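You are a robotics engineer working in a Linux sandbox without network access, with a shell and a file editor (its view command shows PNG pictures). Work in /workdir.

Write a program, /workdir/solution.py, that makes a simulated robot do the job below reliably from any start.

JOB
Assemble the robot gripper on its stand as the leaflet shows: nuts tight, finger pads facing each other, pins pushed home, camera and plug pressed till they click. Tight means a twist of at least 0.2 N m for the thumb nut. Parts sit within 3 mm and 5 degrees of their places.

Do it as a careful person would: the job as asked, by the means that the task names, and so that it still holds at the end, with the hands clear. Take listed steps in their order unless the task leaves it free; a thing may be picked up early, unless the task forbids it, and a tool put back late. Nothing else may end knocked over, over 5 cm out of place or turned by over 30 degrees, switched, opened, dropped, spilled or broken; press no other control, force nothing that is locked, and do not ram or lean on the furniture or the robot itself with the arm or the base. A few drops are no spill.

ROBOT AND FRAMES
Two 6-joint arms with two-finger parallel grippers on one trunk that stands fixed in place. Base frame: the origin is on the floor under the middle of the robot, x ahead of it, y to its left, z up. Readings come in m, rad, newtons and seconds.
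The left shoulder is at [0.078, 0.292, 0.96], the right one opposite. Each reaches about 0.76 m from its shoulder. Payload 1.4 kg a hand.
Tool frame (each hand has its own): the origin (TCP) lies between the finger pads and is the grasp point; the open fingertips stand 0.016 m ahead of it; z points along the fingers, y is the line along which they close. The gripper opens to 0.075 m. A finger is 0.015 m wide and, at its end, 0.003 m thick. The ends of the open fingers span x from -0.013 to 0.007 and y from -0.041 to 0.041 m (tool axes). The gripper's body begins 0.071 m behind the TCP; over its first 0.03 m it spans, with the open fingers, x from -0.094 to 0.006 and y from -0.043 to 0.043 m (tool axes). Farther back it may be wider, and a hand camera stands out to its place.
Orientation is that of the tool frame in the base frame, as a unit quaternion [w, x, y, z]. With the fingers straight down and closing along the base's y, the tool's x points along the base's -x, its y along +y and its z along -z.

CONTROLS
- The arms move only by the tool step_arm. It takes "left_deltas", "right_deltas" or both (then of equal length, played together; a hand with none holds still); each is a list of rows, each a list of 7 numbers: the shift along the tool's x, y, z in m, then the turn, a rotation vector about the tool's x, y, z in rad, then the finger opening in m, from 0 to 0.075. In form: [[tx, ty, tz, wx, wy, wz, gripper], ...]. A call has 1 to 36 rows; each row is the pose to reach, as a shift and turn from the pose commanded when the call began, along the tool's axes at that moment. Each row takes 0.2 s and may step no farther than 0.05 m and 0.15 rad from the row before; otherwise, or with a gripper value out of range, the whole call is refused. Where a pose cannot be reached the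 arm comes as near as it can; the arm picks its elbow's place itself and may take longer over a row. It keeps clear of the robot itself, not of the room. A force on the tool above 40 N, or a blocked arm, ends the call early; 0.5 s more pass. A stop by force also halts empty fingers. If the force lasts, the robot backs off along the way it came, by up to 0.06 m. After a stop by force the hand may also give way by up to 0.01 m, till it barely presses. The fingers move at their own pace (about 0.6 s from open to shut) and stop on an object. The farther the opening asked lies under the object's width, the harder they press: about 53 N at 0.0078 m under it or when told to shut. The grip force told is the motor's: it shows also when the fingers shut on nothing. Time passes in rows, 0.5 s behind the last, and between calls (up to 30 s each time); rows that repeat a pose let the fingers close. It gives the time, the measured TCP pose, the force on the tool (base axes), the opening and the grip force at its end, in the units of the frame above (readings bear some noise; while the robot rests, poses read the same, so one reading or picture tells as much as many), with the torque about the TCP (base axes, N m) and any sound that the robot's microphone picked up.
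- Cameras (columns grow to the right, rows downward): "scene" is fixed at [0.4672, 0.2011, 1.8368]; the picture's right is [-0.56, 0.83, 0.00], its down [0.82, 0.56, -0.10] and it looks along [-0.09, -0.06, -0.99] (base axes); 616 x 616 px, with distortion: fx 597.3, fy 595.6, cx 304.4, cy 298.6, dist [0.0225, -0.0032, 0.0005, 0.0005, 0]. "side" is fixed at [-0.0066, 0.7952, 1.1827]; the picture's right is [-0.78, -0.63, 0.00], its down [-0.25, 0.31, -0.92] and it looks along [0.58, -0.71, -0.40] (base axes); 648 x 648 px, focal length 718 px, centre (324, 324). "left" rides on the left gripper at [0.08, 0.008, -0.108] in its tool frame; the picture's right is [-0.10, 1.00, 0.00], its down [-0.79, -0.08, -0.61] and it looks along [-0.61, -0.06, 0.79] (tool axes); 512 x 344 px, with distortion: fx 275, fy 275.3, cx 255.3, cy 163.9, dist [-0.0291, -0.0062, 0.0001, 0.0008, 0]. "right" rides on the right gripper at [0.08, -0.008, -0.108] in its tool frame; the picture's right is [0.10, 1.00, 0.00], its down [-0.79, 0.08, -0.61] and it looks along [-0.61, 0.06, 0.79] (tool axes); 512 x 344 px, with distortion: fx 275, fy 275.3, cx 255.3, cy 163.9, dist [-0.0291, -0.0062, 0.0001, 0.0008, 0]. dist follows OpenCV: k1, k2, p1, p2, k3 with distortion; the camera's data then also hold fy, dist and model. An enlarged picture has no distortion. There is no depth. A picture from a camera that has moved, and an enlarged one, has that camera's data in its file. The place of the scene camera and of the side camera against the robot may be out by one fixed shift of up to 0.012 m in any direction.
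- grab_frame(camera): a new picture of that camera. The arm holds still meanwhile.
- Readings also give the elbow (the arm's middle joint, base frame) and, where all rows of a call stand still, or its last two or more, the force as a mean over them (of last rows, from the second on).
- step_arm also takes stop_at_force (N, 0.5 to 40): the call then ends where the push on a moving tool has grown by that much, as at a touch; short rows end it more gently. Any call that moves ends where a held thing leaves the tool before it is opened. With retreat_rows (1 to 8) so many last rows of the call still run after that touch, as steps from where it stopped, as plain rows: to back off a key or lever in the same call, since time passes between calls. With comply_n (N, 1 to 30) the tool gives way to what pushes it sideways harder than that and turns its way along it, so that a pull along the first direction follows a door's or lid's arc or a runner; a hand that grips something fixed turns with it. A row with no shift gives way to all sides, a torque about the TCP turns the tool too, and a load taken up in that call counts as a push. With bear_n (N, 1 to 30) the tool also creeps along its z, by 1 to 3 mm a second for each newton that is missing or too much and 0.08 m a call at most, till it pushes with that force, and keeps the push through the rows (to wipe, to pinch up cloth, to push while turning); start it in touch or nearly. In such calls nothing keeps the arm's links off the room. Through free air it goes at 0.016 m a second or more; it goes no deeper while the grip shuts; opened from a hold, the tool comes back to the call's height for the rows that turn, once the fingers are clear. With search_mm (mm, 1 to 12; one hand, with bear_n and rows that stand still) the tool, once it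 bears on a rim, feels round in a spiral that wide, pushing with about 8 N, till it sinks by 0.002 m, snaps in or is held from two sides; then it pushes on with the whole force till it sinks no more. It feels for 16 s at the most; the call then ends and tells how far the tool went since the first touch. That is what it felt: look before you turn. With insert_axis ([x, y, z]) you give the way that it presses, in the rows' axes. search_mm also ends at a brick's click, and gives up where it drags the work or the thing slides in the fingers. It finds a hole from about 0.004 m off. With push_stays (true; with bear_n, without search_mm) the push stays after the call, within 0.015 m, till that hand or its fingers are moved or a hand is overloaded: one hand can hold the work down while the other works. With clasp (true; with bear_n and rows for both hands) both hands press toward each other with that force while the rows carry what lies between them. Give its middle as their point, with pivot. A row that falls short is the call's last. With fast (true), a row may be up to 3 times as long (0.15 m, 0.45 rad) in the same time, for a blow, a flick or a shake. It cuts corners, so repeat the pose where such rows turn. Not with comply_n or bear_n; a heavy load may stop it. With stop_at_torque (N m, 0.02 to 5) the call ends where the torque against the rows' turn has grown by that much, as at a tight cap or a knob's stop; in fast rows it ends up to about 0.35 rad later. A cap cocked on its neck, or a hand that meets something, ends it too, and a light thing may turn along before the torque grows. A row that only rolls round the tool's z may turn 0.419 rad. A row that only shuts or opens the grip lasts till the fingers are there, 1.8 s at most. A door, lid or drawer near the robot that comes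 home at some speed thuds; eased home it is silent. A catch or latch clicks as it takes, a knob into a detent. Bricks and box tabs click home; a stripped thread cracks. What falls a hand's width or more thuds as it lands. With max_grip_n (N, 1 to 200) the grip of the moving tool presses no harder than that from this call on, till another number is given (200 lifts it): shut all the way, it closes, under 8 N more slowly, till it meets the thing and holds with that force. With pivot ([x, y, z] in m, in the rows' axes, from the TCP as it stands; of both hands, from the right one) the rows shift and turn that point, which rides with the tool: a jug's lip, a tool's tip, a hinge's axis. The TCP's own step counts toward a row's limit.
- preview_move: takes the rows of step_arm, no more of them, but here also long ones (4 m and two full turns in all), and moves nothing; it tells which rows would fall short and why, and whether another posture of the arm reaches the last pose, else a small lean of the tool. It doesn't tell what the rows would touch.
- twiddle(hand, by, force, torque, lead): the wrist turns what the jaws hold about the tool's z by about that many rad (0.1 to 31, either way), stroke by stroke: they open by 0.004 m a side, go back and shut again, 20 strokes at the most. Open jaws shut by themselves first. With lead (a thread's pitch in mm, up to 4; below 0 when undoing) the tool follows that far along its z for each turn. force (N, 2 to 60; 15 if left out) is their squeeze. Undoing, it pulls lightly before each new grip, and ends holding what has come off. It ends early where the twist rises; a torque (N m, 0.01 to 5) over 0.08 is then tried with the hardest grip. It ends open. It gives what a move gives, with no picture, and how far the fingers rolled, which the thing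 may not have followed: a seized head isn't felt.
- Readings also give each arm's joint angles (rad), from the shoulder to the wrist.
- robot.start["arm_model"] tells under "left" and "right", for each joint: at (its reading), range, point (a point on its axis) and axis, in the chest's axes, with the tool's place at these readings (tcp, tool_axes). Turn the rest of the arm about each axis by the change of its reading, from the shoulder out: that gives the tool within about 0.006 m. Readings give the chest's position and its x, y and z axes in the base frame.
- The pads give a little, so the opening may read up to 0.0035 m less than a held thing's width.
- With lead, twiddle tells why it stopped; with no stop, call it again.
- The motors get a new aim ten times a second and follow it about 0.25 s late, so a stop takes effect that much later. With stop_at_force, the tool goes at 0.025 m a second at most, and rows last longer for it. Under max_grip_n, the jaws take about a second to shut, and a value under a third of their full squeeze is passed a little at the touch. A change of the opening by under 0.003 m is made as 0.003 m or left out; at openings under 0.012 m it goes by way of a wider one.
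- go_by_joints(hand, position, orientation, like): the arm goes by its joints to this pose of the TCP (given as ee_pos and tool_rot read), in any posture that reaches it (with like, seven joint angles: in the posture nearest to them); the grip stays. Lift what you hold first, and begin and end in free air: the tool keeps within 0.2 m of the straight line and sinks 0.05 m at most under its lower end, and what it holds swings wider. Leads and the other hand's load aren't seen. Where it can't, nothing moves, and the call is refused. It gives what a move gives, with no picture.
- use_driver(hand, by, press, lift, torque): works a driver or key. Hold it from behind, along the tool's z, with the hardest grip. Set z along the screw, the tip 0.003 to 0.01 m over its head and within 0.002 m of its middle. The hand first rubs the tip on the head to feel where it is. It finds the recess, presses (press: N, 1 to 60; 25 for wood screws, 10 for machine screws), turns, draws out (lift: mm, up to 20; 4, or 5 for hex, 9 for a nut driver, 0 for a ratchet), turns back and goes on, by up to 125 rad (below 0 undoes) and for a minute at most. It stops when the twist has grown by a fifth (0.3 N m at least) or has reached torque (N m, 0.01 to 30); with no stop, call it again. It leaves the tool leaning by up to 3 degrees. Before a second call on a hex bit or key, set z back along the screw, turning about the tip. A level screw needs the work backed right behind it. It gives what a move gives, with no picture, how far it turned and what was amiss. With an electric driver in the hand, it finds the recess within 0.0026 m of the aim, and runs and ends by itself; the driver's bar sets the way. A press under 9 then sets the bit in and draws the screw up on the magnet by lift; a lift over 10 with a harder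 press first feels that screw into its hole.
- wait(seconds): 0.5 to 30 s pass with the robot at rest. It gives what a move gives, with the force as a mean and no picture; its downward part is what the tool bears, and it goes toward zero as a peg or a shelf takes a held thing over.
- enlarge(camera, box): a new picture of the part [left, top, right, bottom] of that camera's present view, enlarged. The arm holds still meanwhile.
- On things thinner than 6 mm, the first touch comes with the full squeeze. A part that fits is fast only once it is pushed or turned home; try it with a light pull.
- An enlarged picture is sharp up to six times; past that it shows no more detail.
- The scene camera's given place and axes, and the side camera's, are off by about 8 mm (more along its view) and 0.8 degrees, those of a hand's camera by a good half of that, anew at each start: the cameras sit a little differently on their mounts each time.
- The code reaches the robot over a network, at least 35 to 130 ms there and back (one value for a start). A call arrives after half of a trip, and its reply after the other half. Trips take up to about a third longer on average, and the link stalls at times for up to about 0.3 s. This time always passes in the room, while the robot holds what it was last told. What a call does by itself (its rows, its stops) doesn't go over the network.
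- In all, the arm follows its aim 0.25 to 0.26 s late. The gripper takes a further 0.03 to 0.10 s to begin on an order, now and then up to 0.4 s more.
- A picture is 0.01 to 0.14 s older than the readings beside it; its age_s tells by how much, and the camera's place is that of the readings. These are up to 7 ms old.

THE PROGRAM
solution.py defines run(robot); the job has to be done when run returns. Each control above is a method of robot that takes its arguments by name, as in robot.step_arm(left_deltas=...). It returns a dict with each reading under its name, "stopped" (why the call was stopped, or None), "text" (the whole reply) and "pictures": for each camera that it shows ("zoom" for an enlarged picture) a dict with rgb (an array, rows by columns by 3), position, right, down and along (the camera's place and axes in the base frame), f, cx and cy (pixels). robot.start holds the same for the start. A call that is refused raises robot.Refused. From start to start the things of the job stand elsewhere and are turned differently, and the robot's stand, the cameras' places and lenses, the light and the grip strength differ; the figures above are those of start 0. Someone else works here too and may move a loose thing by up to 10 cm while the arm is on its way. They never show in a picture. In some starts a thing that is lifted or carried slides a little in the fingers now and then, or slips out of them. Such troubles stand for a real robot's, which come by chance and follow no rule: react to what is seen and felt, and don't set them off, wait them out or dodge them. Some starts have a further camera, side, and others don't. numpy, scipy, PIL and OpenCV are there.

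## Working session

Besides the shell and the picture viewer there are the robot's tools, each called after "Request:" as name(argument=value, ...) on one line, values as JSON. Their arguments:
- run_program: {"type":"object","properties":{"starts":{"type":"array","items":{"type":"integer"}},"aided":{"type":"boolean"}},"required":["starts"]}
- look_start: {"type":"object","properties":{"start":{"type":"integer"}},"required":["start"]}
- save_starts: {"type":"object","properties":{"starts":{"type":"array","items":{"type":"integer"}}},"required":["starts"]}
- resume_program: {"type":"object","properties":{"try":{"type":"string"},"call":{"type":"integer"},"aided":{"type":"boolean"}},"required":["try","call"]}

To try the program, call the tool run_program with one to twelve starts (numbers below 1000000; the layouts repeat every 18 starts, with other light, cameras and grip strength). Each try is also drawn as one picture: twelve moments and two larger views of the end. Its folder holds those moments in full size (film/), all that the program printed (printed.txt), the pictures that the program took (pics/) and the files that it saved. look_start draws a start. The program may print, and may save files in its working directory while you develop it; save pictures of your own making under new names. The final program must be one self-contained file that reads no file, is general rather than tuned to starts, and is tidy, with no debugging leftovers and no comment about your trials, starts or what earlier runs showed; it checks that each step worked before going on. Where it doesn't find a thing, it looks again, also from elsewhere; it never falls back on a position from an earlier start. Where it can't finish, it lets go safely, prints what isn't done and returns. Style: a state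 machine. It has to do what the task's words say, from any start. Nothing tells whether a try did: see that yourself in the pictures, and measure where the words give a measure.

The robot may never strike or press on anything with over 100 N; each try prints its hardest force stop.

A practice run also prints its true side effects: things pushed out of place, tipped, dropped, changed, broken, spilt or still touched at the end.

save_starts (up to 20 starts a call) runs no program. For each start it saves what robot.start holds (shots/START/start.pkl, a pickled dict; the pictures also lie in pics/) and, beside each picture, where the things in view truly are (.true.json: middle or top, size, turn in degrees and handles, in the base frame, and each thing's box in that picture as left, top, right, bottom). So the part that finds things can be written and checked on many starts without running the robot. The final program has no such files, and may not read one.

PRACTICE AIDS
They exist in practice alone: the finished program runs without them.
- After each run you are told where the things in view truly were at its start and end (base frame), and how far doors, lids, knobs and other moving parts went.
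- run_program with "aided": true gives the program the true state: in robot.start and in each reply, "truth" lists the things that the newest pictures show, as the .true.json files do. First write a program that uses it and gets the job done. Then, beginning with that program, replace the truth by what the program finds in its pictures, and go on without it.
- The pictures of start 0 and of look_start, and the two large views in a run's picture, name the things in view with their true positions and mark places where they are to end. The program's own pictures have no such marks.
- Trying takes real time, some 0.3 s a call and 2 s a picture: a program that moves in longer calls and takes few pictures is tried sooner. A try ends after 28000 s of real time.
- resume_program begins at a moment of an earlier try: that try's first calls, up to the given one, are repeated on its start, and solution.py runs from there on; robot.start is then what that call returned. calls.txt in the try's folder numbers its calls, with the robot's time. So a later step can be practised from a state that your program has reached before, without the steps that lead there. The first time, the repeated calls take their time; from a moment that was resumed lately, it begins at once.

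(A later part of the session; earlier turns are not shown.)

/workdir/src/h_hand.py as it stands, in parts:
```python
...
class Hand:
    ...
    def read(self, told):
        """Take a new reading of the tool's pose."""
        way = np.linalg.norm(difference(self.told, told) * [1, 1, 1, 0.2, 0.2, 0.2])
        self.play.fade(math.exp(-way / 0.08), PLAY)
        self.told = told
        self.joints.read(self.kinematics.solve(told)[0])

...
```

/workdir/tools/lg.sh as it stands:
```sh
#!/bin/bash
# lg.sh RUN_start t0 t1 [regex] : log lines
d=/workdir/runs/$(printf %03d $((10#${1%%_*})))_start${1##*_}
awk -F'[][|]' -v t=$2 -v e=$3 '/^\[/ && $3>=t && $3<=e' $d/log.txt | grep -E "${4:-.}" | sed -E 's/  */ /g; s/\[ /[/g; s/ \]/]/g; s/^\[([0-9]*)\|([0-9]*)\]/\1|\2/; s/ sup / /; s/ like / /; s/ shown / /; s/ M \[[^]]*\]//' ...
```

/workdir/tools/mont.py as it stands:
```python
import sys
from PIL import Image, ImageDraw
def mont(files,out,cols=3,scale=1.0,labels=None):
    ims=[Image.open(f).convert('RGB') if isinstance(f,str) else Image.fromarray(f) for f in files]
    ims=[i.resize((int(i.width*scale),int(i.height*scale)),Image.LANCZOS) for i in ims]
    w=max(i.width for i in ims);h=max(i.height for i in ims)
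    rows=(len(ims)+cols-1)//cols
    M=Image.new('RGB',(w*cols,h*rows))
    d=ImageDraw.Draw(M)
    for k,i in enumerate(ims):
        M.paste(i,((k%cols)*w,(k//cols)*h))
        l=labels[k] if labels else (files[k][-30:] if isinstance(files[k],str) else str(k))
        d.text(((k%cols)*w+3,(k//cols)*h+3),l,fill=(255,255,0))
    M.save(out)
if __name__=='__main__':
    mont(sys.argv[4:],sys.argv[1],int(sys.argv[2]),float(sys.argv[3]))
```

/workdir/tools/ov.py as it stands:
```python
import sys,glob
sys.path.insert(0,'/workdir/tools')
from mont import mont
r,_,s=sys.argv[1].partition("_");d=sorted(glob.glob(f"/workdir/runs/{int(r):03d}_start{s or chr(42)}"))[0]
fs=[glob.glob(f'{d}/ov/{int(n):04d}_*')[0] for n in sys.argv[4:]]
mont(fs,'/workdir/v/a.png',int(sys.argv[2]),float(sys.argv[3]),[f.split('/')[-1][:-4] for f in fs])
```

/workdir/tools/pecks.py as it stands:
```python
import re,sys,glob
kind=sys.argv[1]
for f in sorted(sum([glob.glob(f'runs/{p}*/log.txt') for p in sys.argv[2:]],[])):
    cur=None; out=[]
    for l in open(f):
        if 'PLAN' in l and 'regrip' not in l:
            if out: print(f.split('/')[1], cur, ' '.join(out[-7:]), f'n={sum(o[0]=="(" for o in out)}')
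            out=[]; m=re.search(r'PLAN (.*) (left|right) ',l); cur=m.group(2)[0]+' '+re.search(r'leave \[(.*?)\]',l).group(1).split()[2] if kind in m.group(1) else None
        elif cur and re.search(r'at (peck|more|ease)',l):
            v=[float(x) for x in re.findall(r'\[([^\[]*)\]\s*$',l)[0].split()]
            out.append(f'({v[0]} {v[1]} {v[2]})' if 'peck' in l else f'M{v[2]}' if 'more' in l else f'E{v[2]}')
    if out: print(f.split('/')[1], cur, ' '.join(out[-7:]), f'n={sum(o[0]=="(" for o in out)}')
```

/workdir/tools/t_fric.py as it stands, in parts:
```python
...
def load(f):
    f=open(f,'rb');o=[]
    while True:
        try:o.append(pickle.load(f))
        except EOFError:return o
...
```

```bash
cd /workdir; W=170 tools/lg.sh 39_71 2060 2170 'fit#.*pin|STATE|PLAN|examine' | head -40;  W=170 tools/lg.sh 39_59 1760 2220 'STATE|PLAN|examine|MISHAP' | head -70
```

```text
1055|2063 STATE release
1057|2066 STATE check
1062|2071 fit#441 right pin7 0.89 0.87 50 sur 0 z2.1 d [-0. -0.1 -0.5 0.2 -0. -0.] sd 2.6 1.0
1062|2071 STATE choose
1064|2074 PLAN lock pin right 2.3 True take [0.365 -0.329 -0.871] leave [0.359 -0.35 -0.865] [0.53 -0.105 0.841]
1064|2074 STATE take
1070|2081 examine lock pin 0.54 sur 0 0.70 [0.2 -5.6 -1.7 2.3 -0.1 -3.9]
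1071|2081 fit#447 right pin6 0.85 0.95 128 sur 0 z2.0 d [0.1 -0.6 -0.1 -0.2 -0. -0.3] sd 22.0 8.7
1071|2081 STATE choose
1074|2084 fit#450 scene pin6 0.24 0.59 146 sur 0 z5.9 d [-0. -0.5 -0. -0.3 0.1 -0.1] sd 1.6 1.7
1077|2089 fit#451 scene pin6 0.84 0.78 145 sur 0 z5.9 d [0. -0. -0. -0.1 0. -0.1] sd 21.3 5.1
1083|2096 PLAN lock pin right 2.4 True take [0.367 -0.337 -0.867] leave [0.358 -0.35 -0.865] [0.53 -0.105 0.841]
1083|2096 STATE take
1089|2101 examine lock pin 0.55 sur 1 0.72 [0.3 -6.2 -1.8 1.9 -0.3 -4.1]
1090|2102 fit#457 right pin6 0.84 0.95 127 sur 0 z2.0 d [0. -0.3 -0. 0. 0. -0.3] sd 22.0 8.7
1090|2102 STATE choose
1093|2105 fit#460 scene pin6 0.25 0.65 146 sur 1 z5.9 d [-0. -0.7 -0.1 -0.8 0.1 -0.] sd 1.8 1.8
1096|2111 fit#461 scene pin6 0.83 0.77 145 sur 0 z5.9 d [0. -0. -0. -0.1 -0. -0.1] sd 21.3 5.1
1102|2118 PLAN lock pin right 2.4 True take [0.367 -0.337 -0.867] leave [0.358 -0.35 -0.865] [0.53 -0.105 0.841]
1102|2118 STATE take
1108|2122 examine lock pin 0.55 sur 0 0.71 [0.3 -6.2 -1.8 2. -0.3 -4.2]
1109|2123 fit#467 right pin6 0.85 0.95 127 sur 0 z2.0 d [0.1 -0.5 -0. -0.1 -0. -0.3] sd 22.0 8.7
1109|2123 STATE choose
1112|2126 fit#470 scene pin6 0.23 0.61 146 sur 0 z5.9 d [-0. -0.4 -0. -0.6 0.1 -0.] sd 1.8 1.8
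1115|2131 fit#471 scene pin6 0.84 0.78 145 sur 0 z5.9 d [0. -0. -0. -0.1 0. -0.1] sd 21.3 5.1
1121|2138 PLAN lock pin right 2.4 True take [0.367 -0.337 -0.867] leave [0.358 -0.35 -0.865] [0.53 -0.105 0.841]
1121|2138 STATE take
1127|2142 examine lock pin 0.54 sur 1 0.72 [0.4 -6.5 -1.8 2. -0.3 -4.]
1128|2143 fit#477 right pin6 0.83 0.94 127 sur 0 z2.0 d [0.1 -0.7 -0.1 -0.1 0. -0.3] sd 22.0 8.7
1128|2143 STATE choose
1131|2146 fit#480 scene pin6 0.25 0.61 146 sur 0 z5.9 d [-0. -0.2 0. -0.3 0.1 -0.] sd 1.6 1.7
1134|2150 fit#481 scene pin6 0.84 0.78 145 sur 0 z5.9 d [0. -0. -0. -0.1 -0. -0.1] sd 21.3 5.1
1140|2158 PLAN lock pin right 2.4 True take [0.367 -0.337 -0.867] leave [0.358 -0.35 -0.865] [0.53 -0.105 0.841]
1140|2158 STATE take
1146|2162 examine lock pin 0.53 sur 1 0.68 [0.4 -6.3 -1.8 1.9 -0.3 -4.1]
1147|2163 fit#487 right pin6 0.86 0.95 127 sur 0 z2.0 d [0.1 -0.4 -0.1 0.1 0. -0.3] sd 22.0 8.7
1147|2163 STATE choose
1150|2165 fit#490 scene pin6 0.23 0.62 146 sur 1 z5.9 d [-0. -0.7 -0.1 -0.8 0.1 -0.] sd 1.6 1.7
1153|2169 fit#491 scene pin6 0.83 0.77 145 sur 0 z5.9 d [0. -0. -0. -0.1 -0. -0.1] sd 21.3 5.1
790|1768 PLAN padded finger left 27.5 False take [-0.004 0.001 -1.] leave [0. -0. -1.] [0.328 0.031 0.729]
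790|1768 STATE take
796|1779 examine padded finger 0.61 sur 3 0.62 [0. 0.1 -0.1 0.2 -0. 0.1]
807|1793 STATE carry
808|1794 examine padded finger 0.58 sur 1 None
808|1796 STATE set_down
810|1806 examine padded finger 0.56 sur 0 None
821|1818 examine padded finger 0.63 sur 0 0.64 [0. -0. -0.9 0. -0. -0.]
822|1819 STATE choose
830|1835 PLAN padded finger right 21.0 False take [-0.003 0.003 -1.] leave [0. -0. -1.] [0.329 0.071 0.729]
830|1835 STATE take
838|1852 examine padded finger 0.47 sur 1 0.76 [1.7 6.5 -6.5 3.6 -0.3 -6.]
839|1853 STATE choose
843|1858 PLAN padded finger left 4.2 True take [-0.169 -0.416 -0.893] leave [0.867 -0.01 -0.499] [0.484 0.095 0.831]
843|1858 STATE take
851|1874 examine padded finger 0.48 sur 3 0.67 [-0.5 -7.7 -1.9 -7.7 0.3 4.7]
852|1875 STATE choose
861|1894 PLAN padded finger left 16.3 False take [0.005 -0.03 -1.] leave [-0. -0. -1.] [0.458 0.337 0.729]
861|1894 STATE take
866|1910 examine padded finger 0.41 sur 6 0.58 [-2.1 8.1 -5.4 14.7 1. 6.3]
867|1912 STATE choose
870|1918 PLAN padded finger right 12.6 True take [-0.298 -0.063 -0.953] leave [0.867 -0.01 -0.499] [0.484 0.095 0.831]
870|1918 STATE take
876|1938 examine padded finger 0.40 sur 4 0.68 [0.5 -6.3 5.4 -13.3 -0.2 -4.9]
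876|1938 STATE choose
880|1945 PLAN padded finger left 2.8 True take [-0.266 -0.425 -0.865] leave [0.867 -0.01 -0.499] [0.484 0.095 0.831]
880|1945 STATE take
888|1958 examine padded finger 0.58 sur 2 0.77 [-0.3 4.2 -0.9 0.2 -0.2 3.9]
889|1959 STATE choose
902|2009 PLAN padded finger right 25.9 False take [0.131 0.361 -0.924] leave [0.241 -0.438 -0.866] [0.388 0.029 0.729]
902|2009 STATE take
910|2040 examine padded finger 0.12 sur 4 0.53 [-0.9 0.9 19.4 85.1 -6.4 7.5]
910|2041 STATE choose
914|2046 STATE find
926|2077 examine padded finger 0.12 sur 0 0.18 [-53.6 24.8 45.9 53.1 74.6 32.2]
951|2105 examine padded finger 0.23 sur 2 0.44 [-5.4 0.4 66.2 178.4 -1.9 0.3]
957|2113 examine padded finger 0.11 sur 0 0.61 [-6.9 -5.4 72.6 -134.3 -118. -12.8]
958|2115 STATE choose
961|2120 PLAN padded finger left 7.1 False take [-0.265 -0.276 -0.924] leave [-0.177 -0.293 -0.94] [0.339 0.181 0.729]
961|2120 STATE take
969|2136 examine padded finger 0.59 sur 14 0.68 [0. 10.9 -1.2 5.5 -1.3 3.]
970|2137 STATE choose
983|2181 PLAN padded finger right 18.6 False take [0.118 0.366 -0.923] leave [0.165 -0.299 -0.94] [0.388 0.029 0.729]
983|2181 STATE take
991|2203 examine padded finger 0.54 sur 9 0.52 [1.8 6.6 14.2 3.5 -0.8 80.2]
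991|2203 STATE choose
994|2208 PLAN padded finger left 7.0 True take [-0.316 -0.443 -0.839] leave [0.867 -0.01 -0.498] [0.484 0.095 0.831]
994|2208 STATE take
```

```bash
cd /workdir; W=150 tools/lg.sh 39_71 2074 2097 'fit#|STATE|PLAN|examine|cand' | head -30;  W=150 tools/lg.sh 39_59 1806 1960 'fit#|PLAN|examine|MISHAP|down' | grep -v 'scene [^f]' | head -70
```

```text
1064|2074 PLAN lock pin right 2.3 True take [0.365 -0.329 -0.871] leave [0.359 -0.35 -0.865] [0.53 -0.105 0.841]
1064|2074 STATE take
1067|2077 fit#444 right jaws 0.86 0.00 258 sur 0 z1.7 d [0. -0. -0. -0. -0. -0.] sd 0.1 0.1
1068|2078 fit#445 right plug13 0.62 0.58 107 sur 4 z5.1 d [-0.2 -0.5 0.7 -0.1 0. -0.] sd 0.9 0.7
1069|2079 fit#446 right stand0 0.74 0.47 228 sur 1 z2.6 d [-0.2 0.1 0.5 0.1 0. -0.1] sd 0.7 0.2
1070|2081 examine lock pin 0.54 sur 0 0.70 [0.2 -5.6 -1.7 2.3 -0.1 -3.9]
1071|2081 fit#447 right pin6 0.85 0.95 128 sur 0 z2.0 d [0.1 -0.6 -0.1 -0.2 -0. -0.3] sd 22.0 8.7
1071|2081 STATE choose
1072|2082 fit#448 scene tray4 0.64 0.82 795 sur 0 z5.4 d [-0. 0. -0.1 0. 0. 0.] sd 0.3 0.1
1073|2083 fit#449 scene camera5 0.73 0.68 259 sur 0 z5.9 d [0. -0.1 0. -0. 0. 0.] sd 0.3 0.2
1074|2084 fit#450 scene pin6 0.24 0.59 146 sur 0 z5.9 d [-0. -0.5 -0. -0.3 0.1 -0.1] sd 1.6 1.7
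1077|2089 cand scene pin 0.73 [0.408 -0.213]
1077|2089 fit#451 scene pin6 0.84 0.78 145 sur 0 z5.9 d [0. -0. -0. -0.1 0. -0.1] sd 21.3 5.1
1078|2090 fit#452 scene holder10 0.08 0.01 38 sur 0 z5.9 d [0. 0. 0. 0. -0. -0.] sd 0.3 0.4
1082|2095 cand scene 
1083|2096 fit#453 scene plug13 0.65 0.71 107 sur 0 z5.9 d [-0. -0. -0. -0. 0. -0.] sd 0.4 0.7
1083|2096 PLAN lock pin right 2.4 True take [0.367 -0.337 -0.867] leave [0.358 -0.35 -0.865] [0.53 -0.105 0.841]
1083|2096 STATE take
810|1806 examine padded finger 0.56 sur 0 None
810|1806 fit#350 left finger12 0.56 0.99 177 sur 0 z1.7 d [-0.2 -0.2 -0.1 0.1 0.1 0.2] sd 1.2 1.2
811|1807 fit#351 left pin7 0.05 0.05 59 sur 0 z3.8 d [0. -0. -0. -0. -0. -0.] sd 0.6 0.6
812|1808 fit#352 left pin6 0.48 0.75 44 sur 1 z5.7 d [0.5 -0.3 -0.1 -0. -0. 0.] sd 1.0 0.4
812|1808 fit#353 left finger12 0.57 0.99 177 sur 0 z1.7 d [-0. -0.1 -0. 0. 0. 0.1] sd 0.8 0.9
817|1814 fit#354 left finger12 0.58 0.99 177 sur 0 z1.9 d [-0. -0.1 -0. 0. 0. 0.1] sd 0.7 0.8
818|1815 down [-1.7 0. 0.7 0.3 0.1 0.1]
821|1818 examine padded finger 0.63 sur 0 0.64 [0. -0. -0.9 0. -0. -0.]
822|1819 fit#355 left finger12 0.60 0.98 191 sur 0 z1.4 d [-0.3 -0.2 -1.3 -0.1 0.1 0.3] sd 21.5 5.1
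830|1830 fit#361 scene finger12 0.41 0.76 300 sur 1 z5.9 d [0.1 -0.1 -0.5 -0. -0. 0.2] sd 1.1 0.8
830|1835 PLAN padded finger right 21.0 False take [-0.003 0.003 -1.] leave [0. -0. -1.] [0.329 0.071 0.729]
835|1849 fit#362 right jaws 0.87 0.00 258 sur 0 z1.5 d [0.1 0. -0.1 0. -0. 0.] sd 0.2 0.2
836|1849 fit#363 right pin6 0.74 0.93 99 sur 9 z5.9 d [0.6 -0.3 -1.6 0.1 -0.1 0.1] sd 0.9 0.4
837|1850 fit#364 right holder10 0.62 0.58 134 sur 3 z5.6 d [-0. 0.1 -0.8 0.1 0.2 -0.1] sd 0.6 0.4
838|1852 examine padded finger 0.47 sur 1 0.76 [1.7 6.5 -6.5 3.6 -0.3 -6.]
839|1853 fit#365 right finger12 0.76 0.74 269 sur 1 z1.9 d [0. 3.9 1.6 0.1 -0.1 1.] sd 22.2 8.7
843|1858 PLAN padded finger left 4.2 True take [-0.169 -0.416 -0.893] leave [0.867 -0.01 -0.499] [0.484 0.095 0.831]
848|1868 fit#370 left jaws 0.74 0.00 258 sur 0 z2.3 d [0.1 -0. -0. 0. -0. -0.] sd 0.1 0.1
849|1870 fit#371 left pin7 0.03 0.05 128 sur 0 z3.8 d [-0. -0. 0. -0. 0. -0.] sd 0.6 0.6
850|1871 fit#372 left pin6 0.76 0.82 88 sur 1 z5.9 d [0.3 -0.1 0.4 -0. 0. 0.] sd 0.9 0.4
851|1874 examine padded finger 0.48 sur 3 0.67 [-0.5 -7.7 -1.9 -7.7 0.3 4.7]
852|1875 fit#373 left finger12 0.77 0.97 183 sur 1 z1.9 d [0.5 4.1 -0.7 0.6 -0.1 -1.3] sd 22.2 8.7
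861|1887 fit#379 scene finger12 0.52 0.47 351 sur 10 z5.9 d [-0. -1.3 1. 3.1 -0.2 -0.2] sd 1.7 2.5
861|1894 PLAN padded finger left 16.3 False take [0.005 -0.03 -1.] leave [-0. -0. -1.] [0.458 0.337 0.729]
864|1907 fit#380 left jaws 0.57 0.00 258 sur 0 z1.9 d [-0. -0. 0. -0. -0. -0.] sd 0.1 0.1
865|1908 fit#381 left pin7 0.11 0.08 128 sur 0 z3.8 d [0. 0. -0. 0. -0. 0.] sd 0.6 0.6
866|1910 examine padded finger 0.41 sur 6 0.58 [-2.1 8.1 -5.4 14.7 1. 6.3]
867|1912 fit#382 left finger12 0.66 0.94 142 sur 0 z1.4 d [-0. -0.8 1.2 0.5 0.1 0.7] sd 22.2 8.7
870|1918 PLAN padded finger right 12.6 True take [-0.298 -0.063 -0.953] leave [0.867 -0.01 -0.499] [0.484 0.095 0.831]
875|1936 fit#386 right jaws 0.91 0.00 258 sur 0 z1.5 d [0.1 0. -0.1 -0. -0. 0.] sd 0.2 0.2
876|1938 examine padded finger 0.40 sur 4 0.68 [0.5 -6.3 5.4 -13.3 -0.2 -4.9]
876|1938 fit#387 right finger12 0.79 0.56 210 sur 1 z1.0 d [0.3 0.5 0.8 -0.1 -0.2 0.4] sd 21.5 5.1
880|1945 PLAN padded finger left 2.8 True take [-0.266 -0.425 -0.865] leave [0.867 -0.01 -0.499] [0.484 0.095 0.831]
885|1955 fit#392 left jaws 0.94 0.00 258 sur 0 z1.5 d [-0. 0. 0. 0. 0. -0.] sd 0.1 0.1
886|1956 fit#393 left pin7 0.02 0.05 128 sur 0 z3.8 d [0. -0. 0. -0. -0. 0.] sd 0.6 0.6
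887|1956 fit#394 left pin6 0.78 0.96 140 sur 0 z5.8 d [0.2 0. -0.1 0. -0. 0.1] sd 0.9 0.4
888|1958 examine padded finger 0.58 sur 2 0.77 [-0.3 4.2 -0.9 0.2 -0.2 3.9]
889|1959 fit#395 left finger12 0.73 0.97 246 sur 4 z2.0 d [-0.1 0.9 -2.2 -8. 0.6 0.6] sd 22.2 8.7
```

```bash
cd /workdir; python3 tools/ov.py 39_71 4 0.6 447 450 451 457; cp v/a.png v/b.png; python3 tools/ov.py 39_59 4 0.75 355 361 365 373 379 382 387 395
```

```text
(no output)
```

View /workdir/v/b.png

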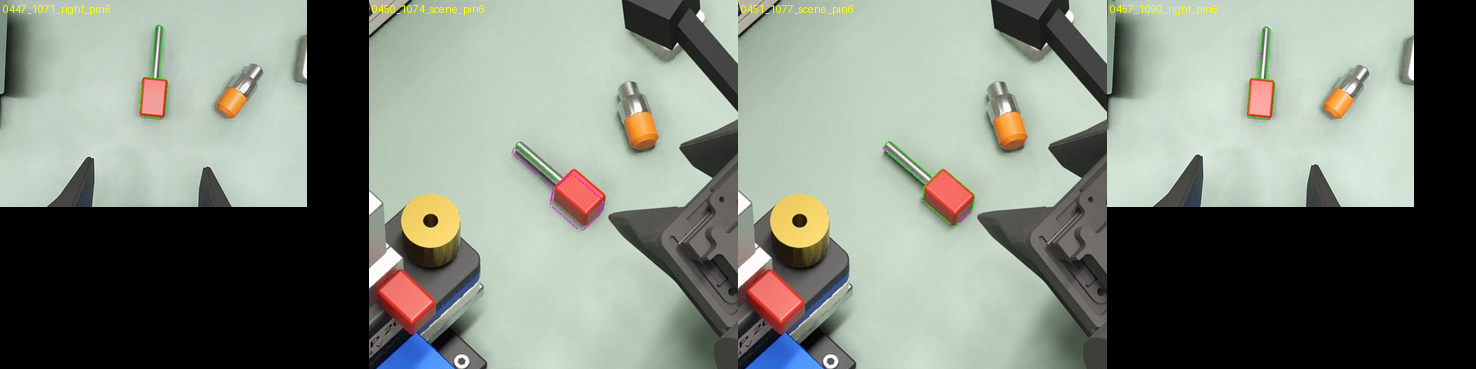

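View /workdir/v/a.png

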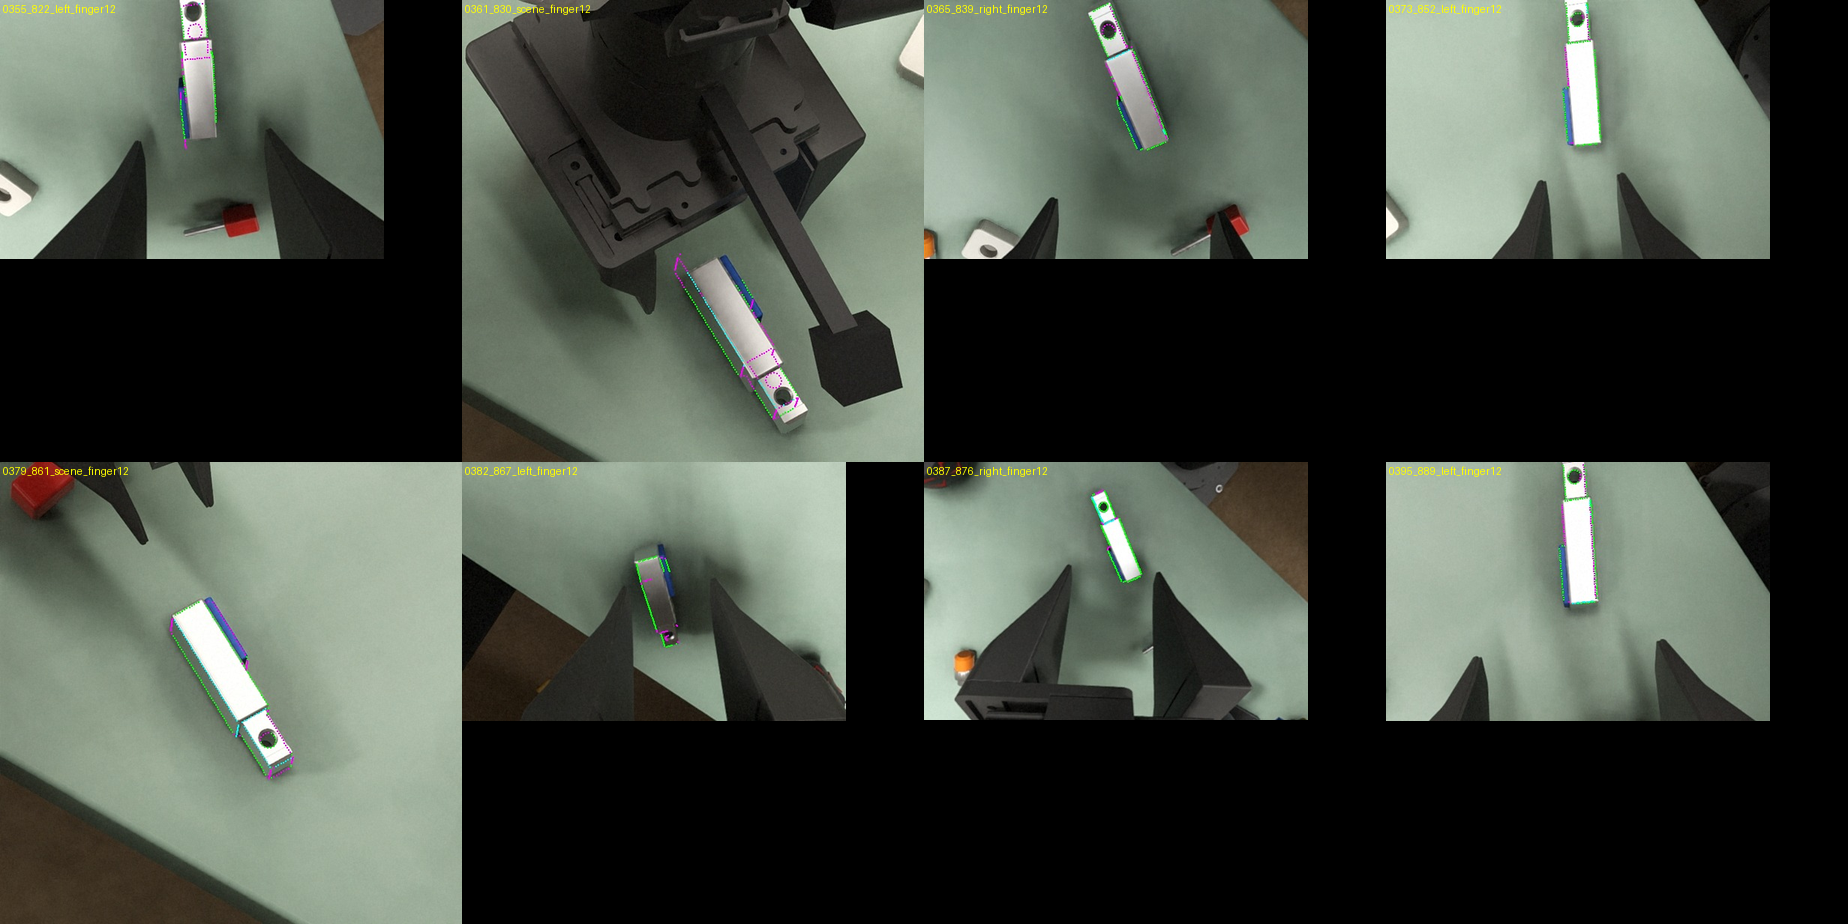

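```bash
cd /workdir; W=150 tools/lg.sh 39_59 1768 1806 'fit#|PLAN|examine|MISHAP|down|servo' | grep -v 'scene [^f]' | head -30; python3 tools/ov.py 39_59 4 0.75 344 345 346 347 348 349 350 354
```

```text
790|1768 PLAN padded finger left 27.5 False take [-0.004 0.001 -1.] leave [0. -0. -1.] [0.328 0.031 0.729]
793|1776 fit#343 left jaws 0.94 0.00 258 sur 0 z1.6 d [-0.1 0. 0. 0. 0. -0.] sd 0.1 0.1
794|1777 fit#344 left camera5 0.64 0.95 177 sur 1 z3.7 d [0.1 -0.4 -0.4 0. 0. 0.] sd 0.8 0.3
795|1778 fit#345 left pin7 0.01 0.05 128 sur 0 z3.8 d [0. -0. 0. -0. -0. -0.] sd 0.6 0.6
796|1779 examine padded finger 0.61 sur 3 0.62 [0. 0.1 -0.1 0.2 -0. 0.1]
796|1779 fit#346 left finger12 0.73 0.72 282 sur 3 z2.8 d [-0. -0.4 -0.3 -0.1 0.1 0.6] sd 0.7 0.6
798|1781 fit#347 left finger12 0.61 0.69 300 sur 1 z2.2 d [0.6 0.1 0.6 -0. 0. 0.] sd 0.9 0.5
798|1781 servo [-2.1 -1. -0.3 -0.3 0.1 0.1]
800|1784 fit#348 left finger12 0.61 0.69 299 sur 2 z2.1 d [0.3 -0.1 0.4 -0. 0. 0.] sd 0.7 0.5
800|1784 servo [-0.2 0.6 9.7 -0.1 -0.1 -0.1]
808|1794 examine padded finger 0.58 sur 1 None
808|1794 fit#349 left finger12 0.58 0.99 177 sur 1 z1.8 d [0.3 -0.4 0.3 -0.3 0. -0.] sd 2.4 1.6
808|1796 STATE set_down
810|1806 examine padded finger 0.56 sur 0 None
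810|1806 fit#350 left finger12 0.56 0.99 177 sur 0 z1.7 d [-0.2 -0.2 -0.1 0.1 0.1 0.2] sd 1.2 1.2
```

View /workdir/v/a.png

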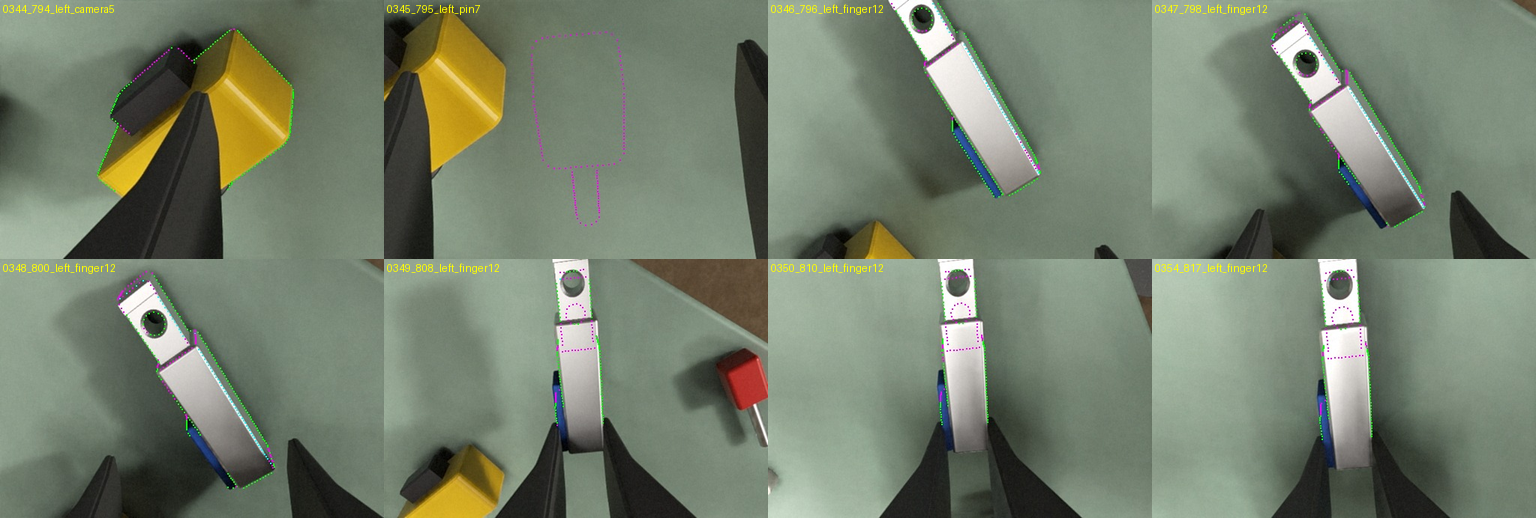

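```bash
cd /workdir; sed -e 's/out\[-7:\]/out[-20:]/g' tools/pecks.py > tools/pecks2.py; python3 tools/pecks2.py finger 039_start61 039_start64 038_ 036_ | grep -v "n=[12]$"; python3 tools/pecks2.py pin 039_start71 038_ 036_ | grep -v "n=[12]$"; cat tools/w.py
```

```text
036_start43 l -0.765 (-0.7 0.3 17.6) M17.7 E18.2 (1.1 -0.9 17.8) M17.4 E16.4 (0.1 -1.4 18.5) (0.9 0.8 16.4) M7.0 E5.4 E-0.2 n=4
039_start61 l -0.765 (-1.5 -0.1 18.1) (1.7 -1.4 18.1) (-0.3 -1.1 18.0) (-0.8 -1.9 17.8) M17.7 E18.7 (0.1 -2.1 18.5) (1.5 -1.8 18.3) (-1.3 -2.4 17.9) (0.6 -1.1 17.9) (-0.0 0.4 17.6) M5.4 E3.0 E0.1 n=9
039_start61 r -0.642 (-0.1 -1.5 18.5) (0.3 -0.3 18.1) (-1.9 1.4 17.4) M16.9 E19.2 (-0.4 0.8 18.7) (-0.7 1.3 18.5) (-1.1 -0.8 18.1) (-1.2 0.1 18.2) (-0.7 1.1 18.4) (-0.3 0.1 17.5) M17.5 E17.9 (-1.3 -0.4 18.4) (0.1 -0.6 11.7) E12.4 E-1.1 n=11
039_start64 l -0.766 (-0.0 -0.4 19.2) (2.0 0.6 18.1) (1.4 -0.8 19.0) (-0.3 2.3 18.3) (2.5 1.1 18.0) (-0.1 -0.4 18.2) (2.7 -1.1 19.1) (0.0 -0.1 10.3) E5.7 E-0.1 n=8
036_start43 r -0.641 (1.0 0.2 27.8) (-1.3 0.1 29.9) (1.6 0.5 25.9) M15.0 E15.2 E0.2 n=3
038_start47 l -0.643 (1.7 -0.9 28.4) (1.2 0.2 28.6) (-2.0 0.9 28.5) (-1.2 2.4 28.5) (0.6 2.8 28.2) (-1.2 -0.3 28.6) (1.0 0.8 28.7) (-1.7 1.1 28.4) (0.6 -2.6 28.4) (-0.4 1.3 28.5) (-1.3 2.0 28.7) (2.3 -0.9 28.3) (0.9 1.4 28.6) (-0.1 2.5 28.6) (1.9 0.4 28.6) (-4.6 -3.8 29.2) (-2.8 -2.8 28.4) (-3.8 -3.1 28.7) (-4.0 -2.6 28.6) (-4.2 -2.4 28.6) n=32
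038_start48 r -0.765 (0.5 1.8 29.3) (2.4 1.1 28.0) (2.1 3.3 29.4) (0.1 -0.2 29.5) (1.3 3.2 29.3) (2.3 0.9 24.7) M14.7 E13.8 E0.8 E0.8 n=6
038_start63 r -0.939 (-1.7 1.2 29.3) (1.3 -2.0 28.5) (0.5 -1.0 28.6) (1.1 -0.6 29.2) (0.1 0.6 29.3) (0.4 2.3 29.4) (-2.7 0.0 29.2) (0.5 1.4 28.9) (-0.2 -0.4 29.3) (-1.6 1.1 29.0) (1.1 0.0 29.2) (-2.1 -0.2 29.1) (1.0 -0.2 28.6) (1.0 -2.2 27.7) M13.4 E11.0 E-0.2 n=14
038_start63 r -0.984 (1.0 -0.3 28.6) (-0.8 0.3 29.0) (0.3 0.9 28.8) (0.3 0.5 29.2) (-0.2 -2.3 24.4) M8.2 E5.0 E1.0 n=5
039_start71 r -0.939 (-0.8 0.6 29.3) (0.8 1.1 29.1) (0.5 -2.0 28.3) (1.0 -1.0 29.3) (-0.4 1.5 29.2) (-2.9 0.2 29.4) (-1.3 1.3 29.6) (0.3 0.6 29.7) (-1.4 -0.0 29.7) (-1.0 1.6 29.8) (0.1 0.7 29.9) (1.7 -2.0 28.8) (3.0 -1.3 29.8) (-2.7 -0.7 29.4) (1.9 -0.2 30.0) (1.4 -2.8 23.1) E21.4 E1.1 n=16
import sys; sys.path.insert(0,'/workdir/tools')
def log(*a): pass
exec(open('/workdir/tools/dev.py').read())
src=open('/workdir/src/z_dev.py').read();exec(src[src.index('def upgrade'):src.index('def run(')])
def ck(run,calls):
    r,s=run.split('_');return upgrade(load(glob.glob(f'/workdir/runs/{int(r):03d}_start{s}/ck_{calls}_*')[0]),None)
def chain_of(p):
    tot,chain=p._search();print('total',round(tot,1))
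    for k in chain or []: print(why(p,k), 'at',p.entries[k][3][:3,3],'up',p.entries[k][3][2,:3].round(1))
def best(p,pl,n=5,skew0=False):
    ids=np.array([k for k,e in enumerate(p.entries) if e[0]==pl and (not skew0 or apart(e[3],p.thing.T)<1e-4 or any(apart(e[3],p.thing.T@t)<1e-4 for t in p.thing.kind.twins()))],int)
    un=ids[~p.checked[ids]]
    for k in range(0,len(un),50): p._check(un[k:k+50])
    print(' place',pl,len(ids))
    for k in ids[np.argsort(p.cost[ids])[:n]]: print(why(p,k))
def last(run,k=-2):
    r,s=run.split('_')
    fs=sorted(glob.glob(f'/workdir/runs/{int(r):03d}_start{s}/ck_*'),key=lambda f:int(f.split('ck_')[1].split('_')[0]))
    job=upgrade(load(fs[k]),None);w=job.world
    [w.room.explain(t.shape,t.T) for t in w.things if t.trust>SURE]
    return job,w
def moves(run):
    r,s=run.split('_');f=open(f'/workdir/runs/{int(r):03d}_start{s}/moves.pkl','rb');L={}
    while True:
        try: m=pickle.load(f);L[m['call']]=m
        except EOFError: return L
def after(run,call):
    r,s=run.split('_');ns=sorted(int(f.split('ck_')[1].split('_')[0]) for f in glob.glob(f'/workdir/runs/{int(r):03d}_start{s}/ck_*'))
    return ck(run,min(n for n in ns if n>=call))
def near(run,call,job=None):
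    job=job or after(run,call);w=job.world;m=moves(run)[call];h=w.hands[m['hand']=='right'];h.joints.read(m['q'])
    X,r=h.balls(m['q'][None],m['o'],at=h.tool.T[None]);X=X[0]
    print(run,call,'q',m['q'],'aim-q',((m['aims'][-1]-m['q'])*1e3).round());print(h.tool.T[:3])
    print([(t.kind.name,round(float((d:=t.shape.distance(apply(inv(t.T),X))-r).min())*1e3,1),int(d.argmin())) for t in w.things if (t.shape.distance(apply(inv(t.T),X))-r).min()<0.03],'top',round((X[:,2]-r).min()-BENCH,4),(X[:,2]-r).argmin(),[round(float((d-r).min()),3) for d in w.room.distances(X)],round((to_trunk(X)-r).min(),3))
    return job
```

```bash
cd /workdir; export OMP_NUM_THREADS=1; cat > /tmp/t.py <<'EOF'
exec(open('/workdir/tools/w.py').read())
for d in sorted(glob.glob('/workdir/runs/039_*')):
    fs=sorted(glob.glob(d+'/ck_*'),key=lambda f:int(f.split('ck_')[1].split('_')[0]))
    peak={};drop={}
    for f in fs[3:]:
        job=load(f)
        for k,s in enumerate(job.steps):
            if s.done:
                peak[k]=max(peak.get(k,-9),s.thing.trust);drop[k]=max(drop.get(k,0),peak[k]-s.thing.trust)
    print(d[-7:],' '.join(f"{job.steps[k].kind.name.split()[-1][:4]}{v:.1f}" for k,v in drop.items()))
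EOF
time python3 /tmp/t.py
```

```text
start54 stan0.0 plat0.7 brac0.0 body0.0 nut0.2 nut0.3 fing0.0 fing0.0 pin0.4 pin1.0 came0.0 plug0.0
start55 stan0.0 plat0.0 brac0.0 body0.0 nut0.3 nut0.3 fing0.1 fing0.2 pin1.6 pin0.2 came0.0 plug0.0
start57 stan0.0 plat0.2 brac0.0 body0.0 nut0.3 nut0.3 fing0.3 fing0.0 pin1.7 pin0.6 came0.0 plug0.0
start59 stan0.0 plat0.1 brac0.2 body0.0 nut0.6 nut1.2 fing0.3 fing0.7 pin0.6 pin2.0 came0.0 plug0.0
start60 stan0.0 plat0.1 brac0.0 body0.0 nut0.0 nut0.0 fing0.3 fing0.2 pin1.6 pin0.0 came0.0 plug0.0
start61 stan0.0 plat0.1 brac0.0 body0.0 nut0.3 nut0.7 fing0.0 fing0.0 pin0.1 pin0.1 came0.0 plug0.0
start64 stan0.0 plat0.1 brac0.0 body0.0 nut0.2 nut0.2 fing0.3 fing0.0 pin1.9 pin0.3 came0.0 plug0.0
start65 stan0.0 plat0.2 brac0.0 body0.0 nut0.7 nut0.1 fing4.7 fing0.6 pin1.4 pin1.4 came0.0 plug0.0
start67 stan0.0 plat1.4 brac0.0 body0.0 nut0.6 nut0.7 fing0.2 fing0.7 pin0.2 pin0.7 came0.0 plug0.0
start68 stan0.2 plat0.1 brac0.0 body0.0 nut0.8 nut4.5 fing0.0 fing0.0 pin0.4 pin0.9 came0.0
start69 stan0.0 plat0.2 brac0.1 body0.0 nut0.4 nut0.4 fing0.0 fing0.2 pin0.2 pin0.5 came0.1 plug0.0
start71 stan0.0 plat0.6 brac0.0 body0.0 nut0.0 nut0.0 fing0.0 fing0.0 pin0.0
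real	0m5.468s
user	0m2.734s
sys	0m2.204s
```

```bash
cd /workdir; python3 tools/st.py 39_59; W=170 tools/lg.sh 39_59 375 440 | grep -v 'scene [^p]' | head -50
```

```text
039_start59 SURVEY | 314 nut l6~ BACK_OFF | 407 pin l9~ !stopped in row 2 (left hand): the force on the tool passed i RECOVER | 525 plat l2 p1 z1.4 | 602 brac r8~ | 654 brac l2 p1 z0.9 | 725 body l0 p1 z0.8 | 814 nut l2 p1 s40 z1.2 | 1209 nut r4 p1 s28 z0.4 | 1594 fing l1 p2 z0.6 | 1698 fing l14~ | 1768 fing l28~ | 1835 fing r21~ | 1858 fing l4 | 1894 fing l16~ | 1918 fing r13 | 1945 fing l3 | 2009 fing r26~ FIND2046 | 2120 fing l7~ | 2181 fing r19~ | 2208 fing l7 p1 z-0.2 FIND2319 | 2378 pin r9~ | 2422 pin l5 p1 z2.7 REGRIP z0.9 | 2609 pin l15~ | 2627 pin l20~ | 2689 pin r12~ | 2730 pin l8 p1 z1.3 | 2819 came l18~ | 2895 came r7~ | 2944 came l3 p1 z1.1 REGRIP "snap "pop z1.1 REGRIP "snap "pop "snap z-0.0 | 3453 plug r12~ | 3497 plug r6 p1 z2.9 REGRIP "snap z-0.4 FINISH3673 

213|407 PLAN lock pin left 9.2 False take [0.329 -0.064 -0.942] leave [0.177 0.293 -0.94] [0.353 0.332 0.727]
213|407 STATE take
213|407 route 3 0.4
214|420 mv l 9 [-51.3 -65.8 52.4 -17.7 1.3 -48.8 45.] F [2.0, -1.5, 0.4] o 44.8 0.1 
216|424 fit#107 left jaws 0.81 0.00 258 sur 0 z1.7 d [0.1 0. -0.1 0. -0. 0.1] sd 0.2 0.2
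217|424 fit#108 left nut8 0.70 0.98 150 sur 1 z4.8 d [-0. 0.5 -0.6 -0.1 0.1 0.5] sd 1.3 3.0
218|425 fit#109 left stand0 0.79 1.00 240 sur 1 z1.9 d [0.4 -0.5 0.2 0. -0.1 0.1] sd 0.8 0.3
219|426 examine lock pin 0.67 sur 1 0.68 [-0. 0.4 0.2 0.3 0.1 -0.1]
219|426 fit#110 left pin7 0.70 0.93 135 sur 1 z3.3 d [-0.3 -0.1 -0.1 -0. 0.1 -0.] sd 0.6 0.5
220|427 mv l 3 [-3.2 5.4 56.1 0.3 0.2 -0.3 45.] F [-8.6, 5.7, 0.9] o 44.8 0.1 
221|428 fit#111 left pin7 0.66 0.94 131 sur 2 z3.8 d [1. -0.8 1.1 -0.1 -0.2 0.1] sd 1.3 0.5
221|428 servo [1. 0.3 -0.7 -0.1 0.1 -0.]
222|429 mv l 3 [0.9 1.1 19.1 -0.2 -0. -0.1 45.] F [-3.7, 2.2, 0.7] o 44.8 0.0 
223|431 fit#112 left pin7 0.64 0.89 128 sur 7 z3.8 d [-0.9 0.7 -0.3 0. 0. -0.] sd 0.8 0.4
223|431 servo [-1. 0. 3. 0. -0.2 0.1]
224|431 mv l 1 [-0.8 0.8 2.8 -0.2 -0.2 -0. 45.] F [4.8, -4.3, -1.1] o 44.8 0.1 
225|432 mv l 1 [0.2 -0. -2.3 0.2 0.1 -0. 45.] F [0.6, -0.7, -0.6] o 44.8 0.1 
226|433 fit#113 left pin7 0.63 0.90 128 sur 4 z3.8 d [-0.5 0.7 -0.3 0. 0.1 -0.] sd 0.7 0.4
226|433 servo [0.2 -0.6 -0.4 0. -0.1 0.1]
227|434 mv l 3 [-0.2 -0.1 -0.2 0. -0. -0. 0.] F [3.26, -2.54, 0.26] o 14.1 59.9 
228|436 mv l 5 [-14.5 -0.5 -36.2 0.1 -0.2 -0.1 0.] F [1.8, -1.7, 0.0] o 14.1 60.8 
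228|436 STATE carry
229|438 examine lock pin 0.62 sur 1 None
229|438 fit#114 left pin7 0.65 0.93 78 sur 1 z2.7 d [0.5 0.8 0. 0.1 -0.4 0.] sd 2.2 1.6
229|438 STATE set_down
229|438 route 5 0.8
```

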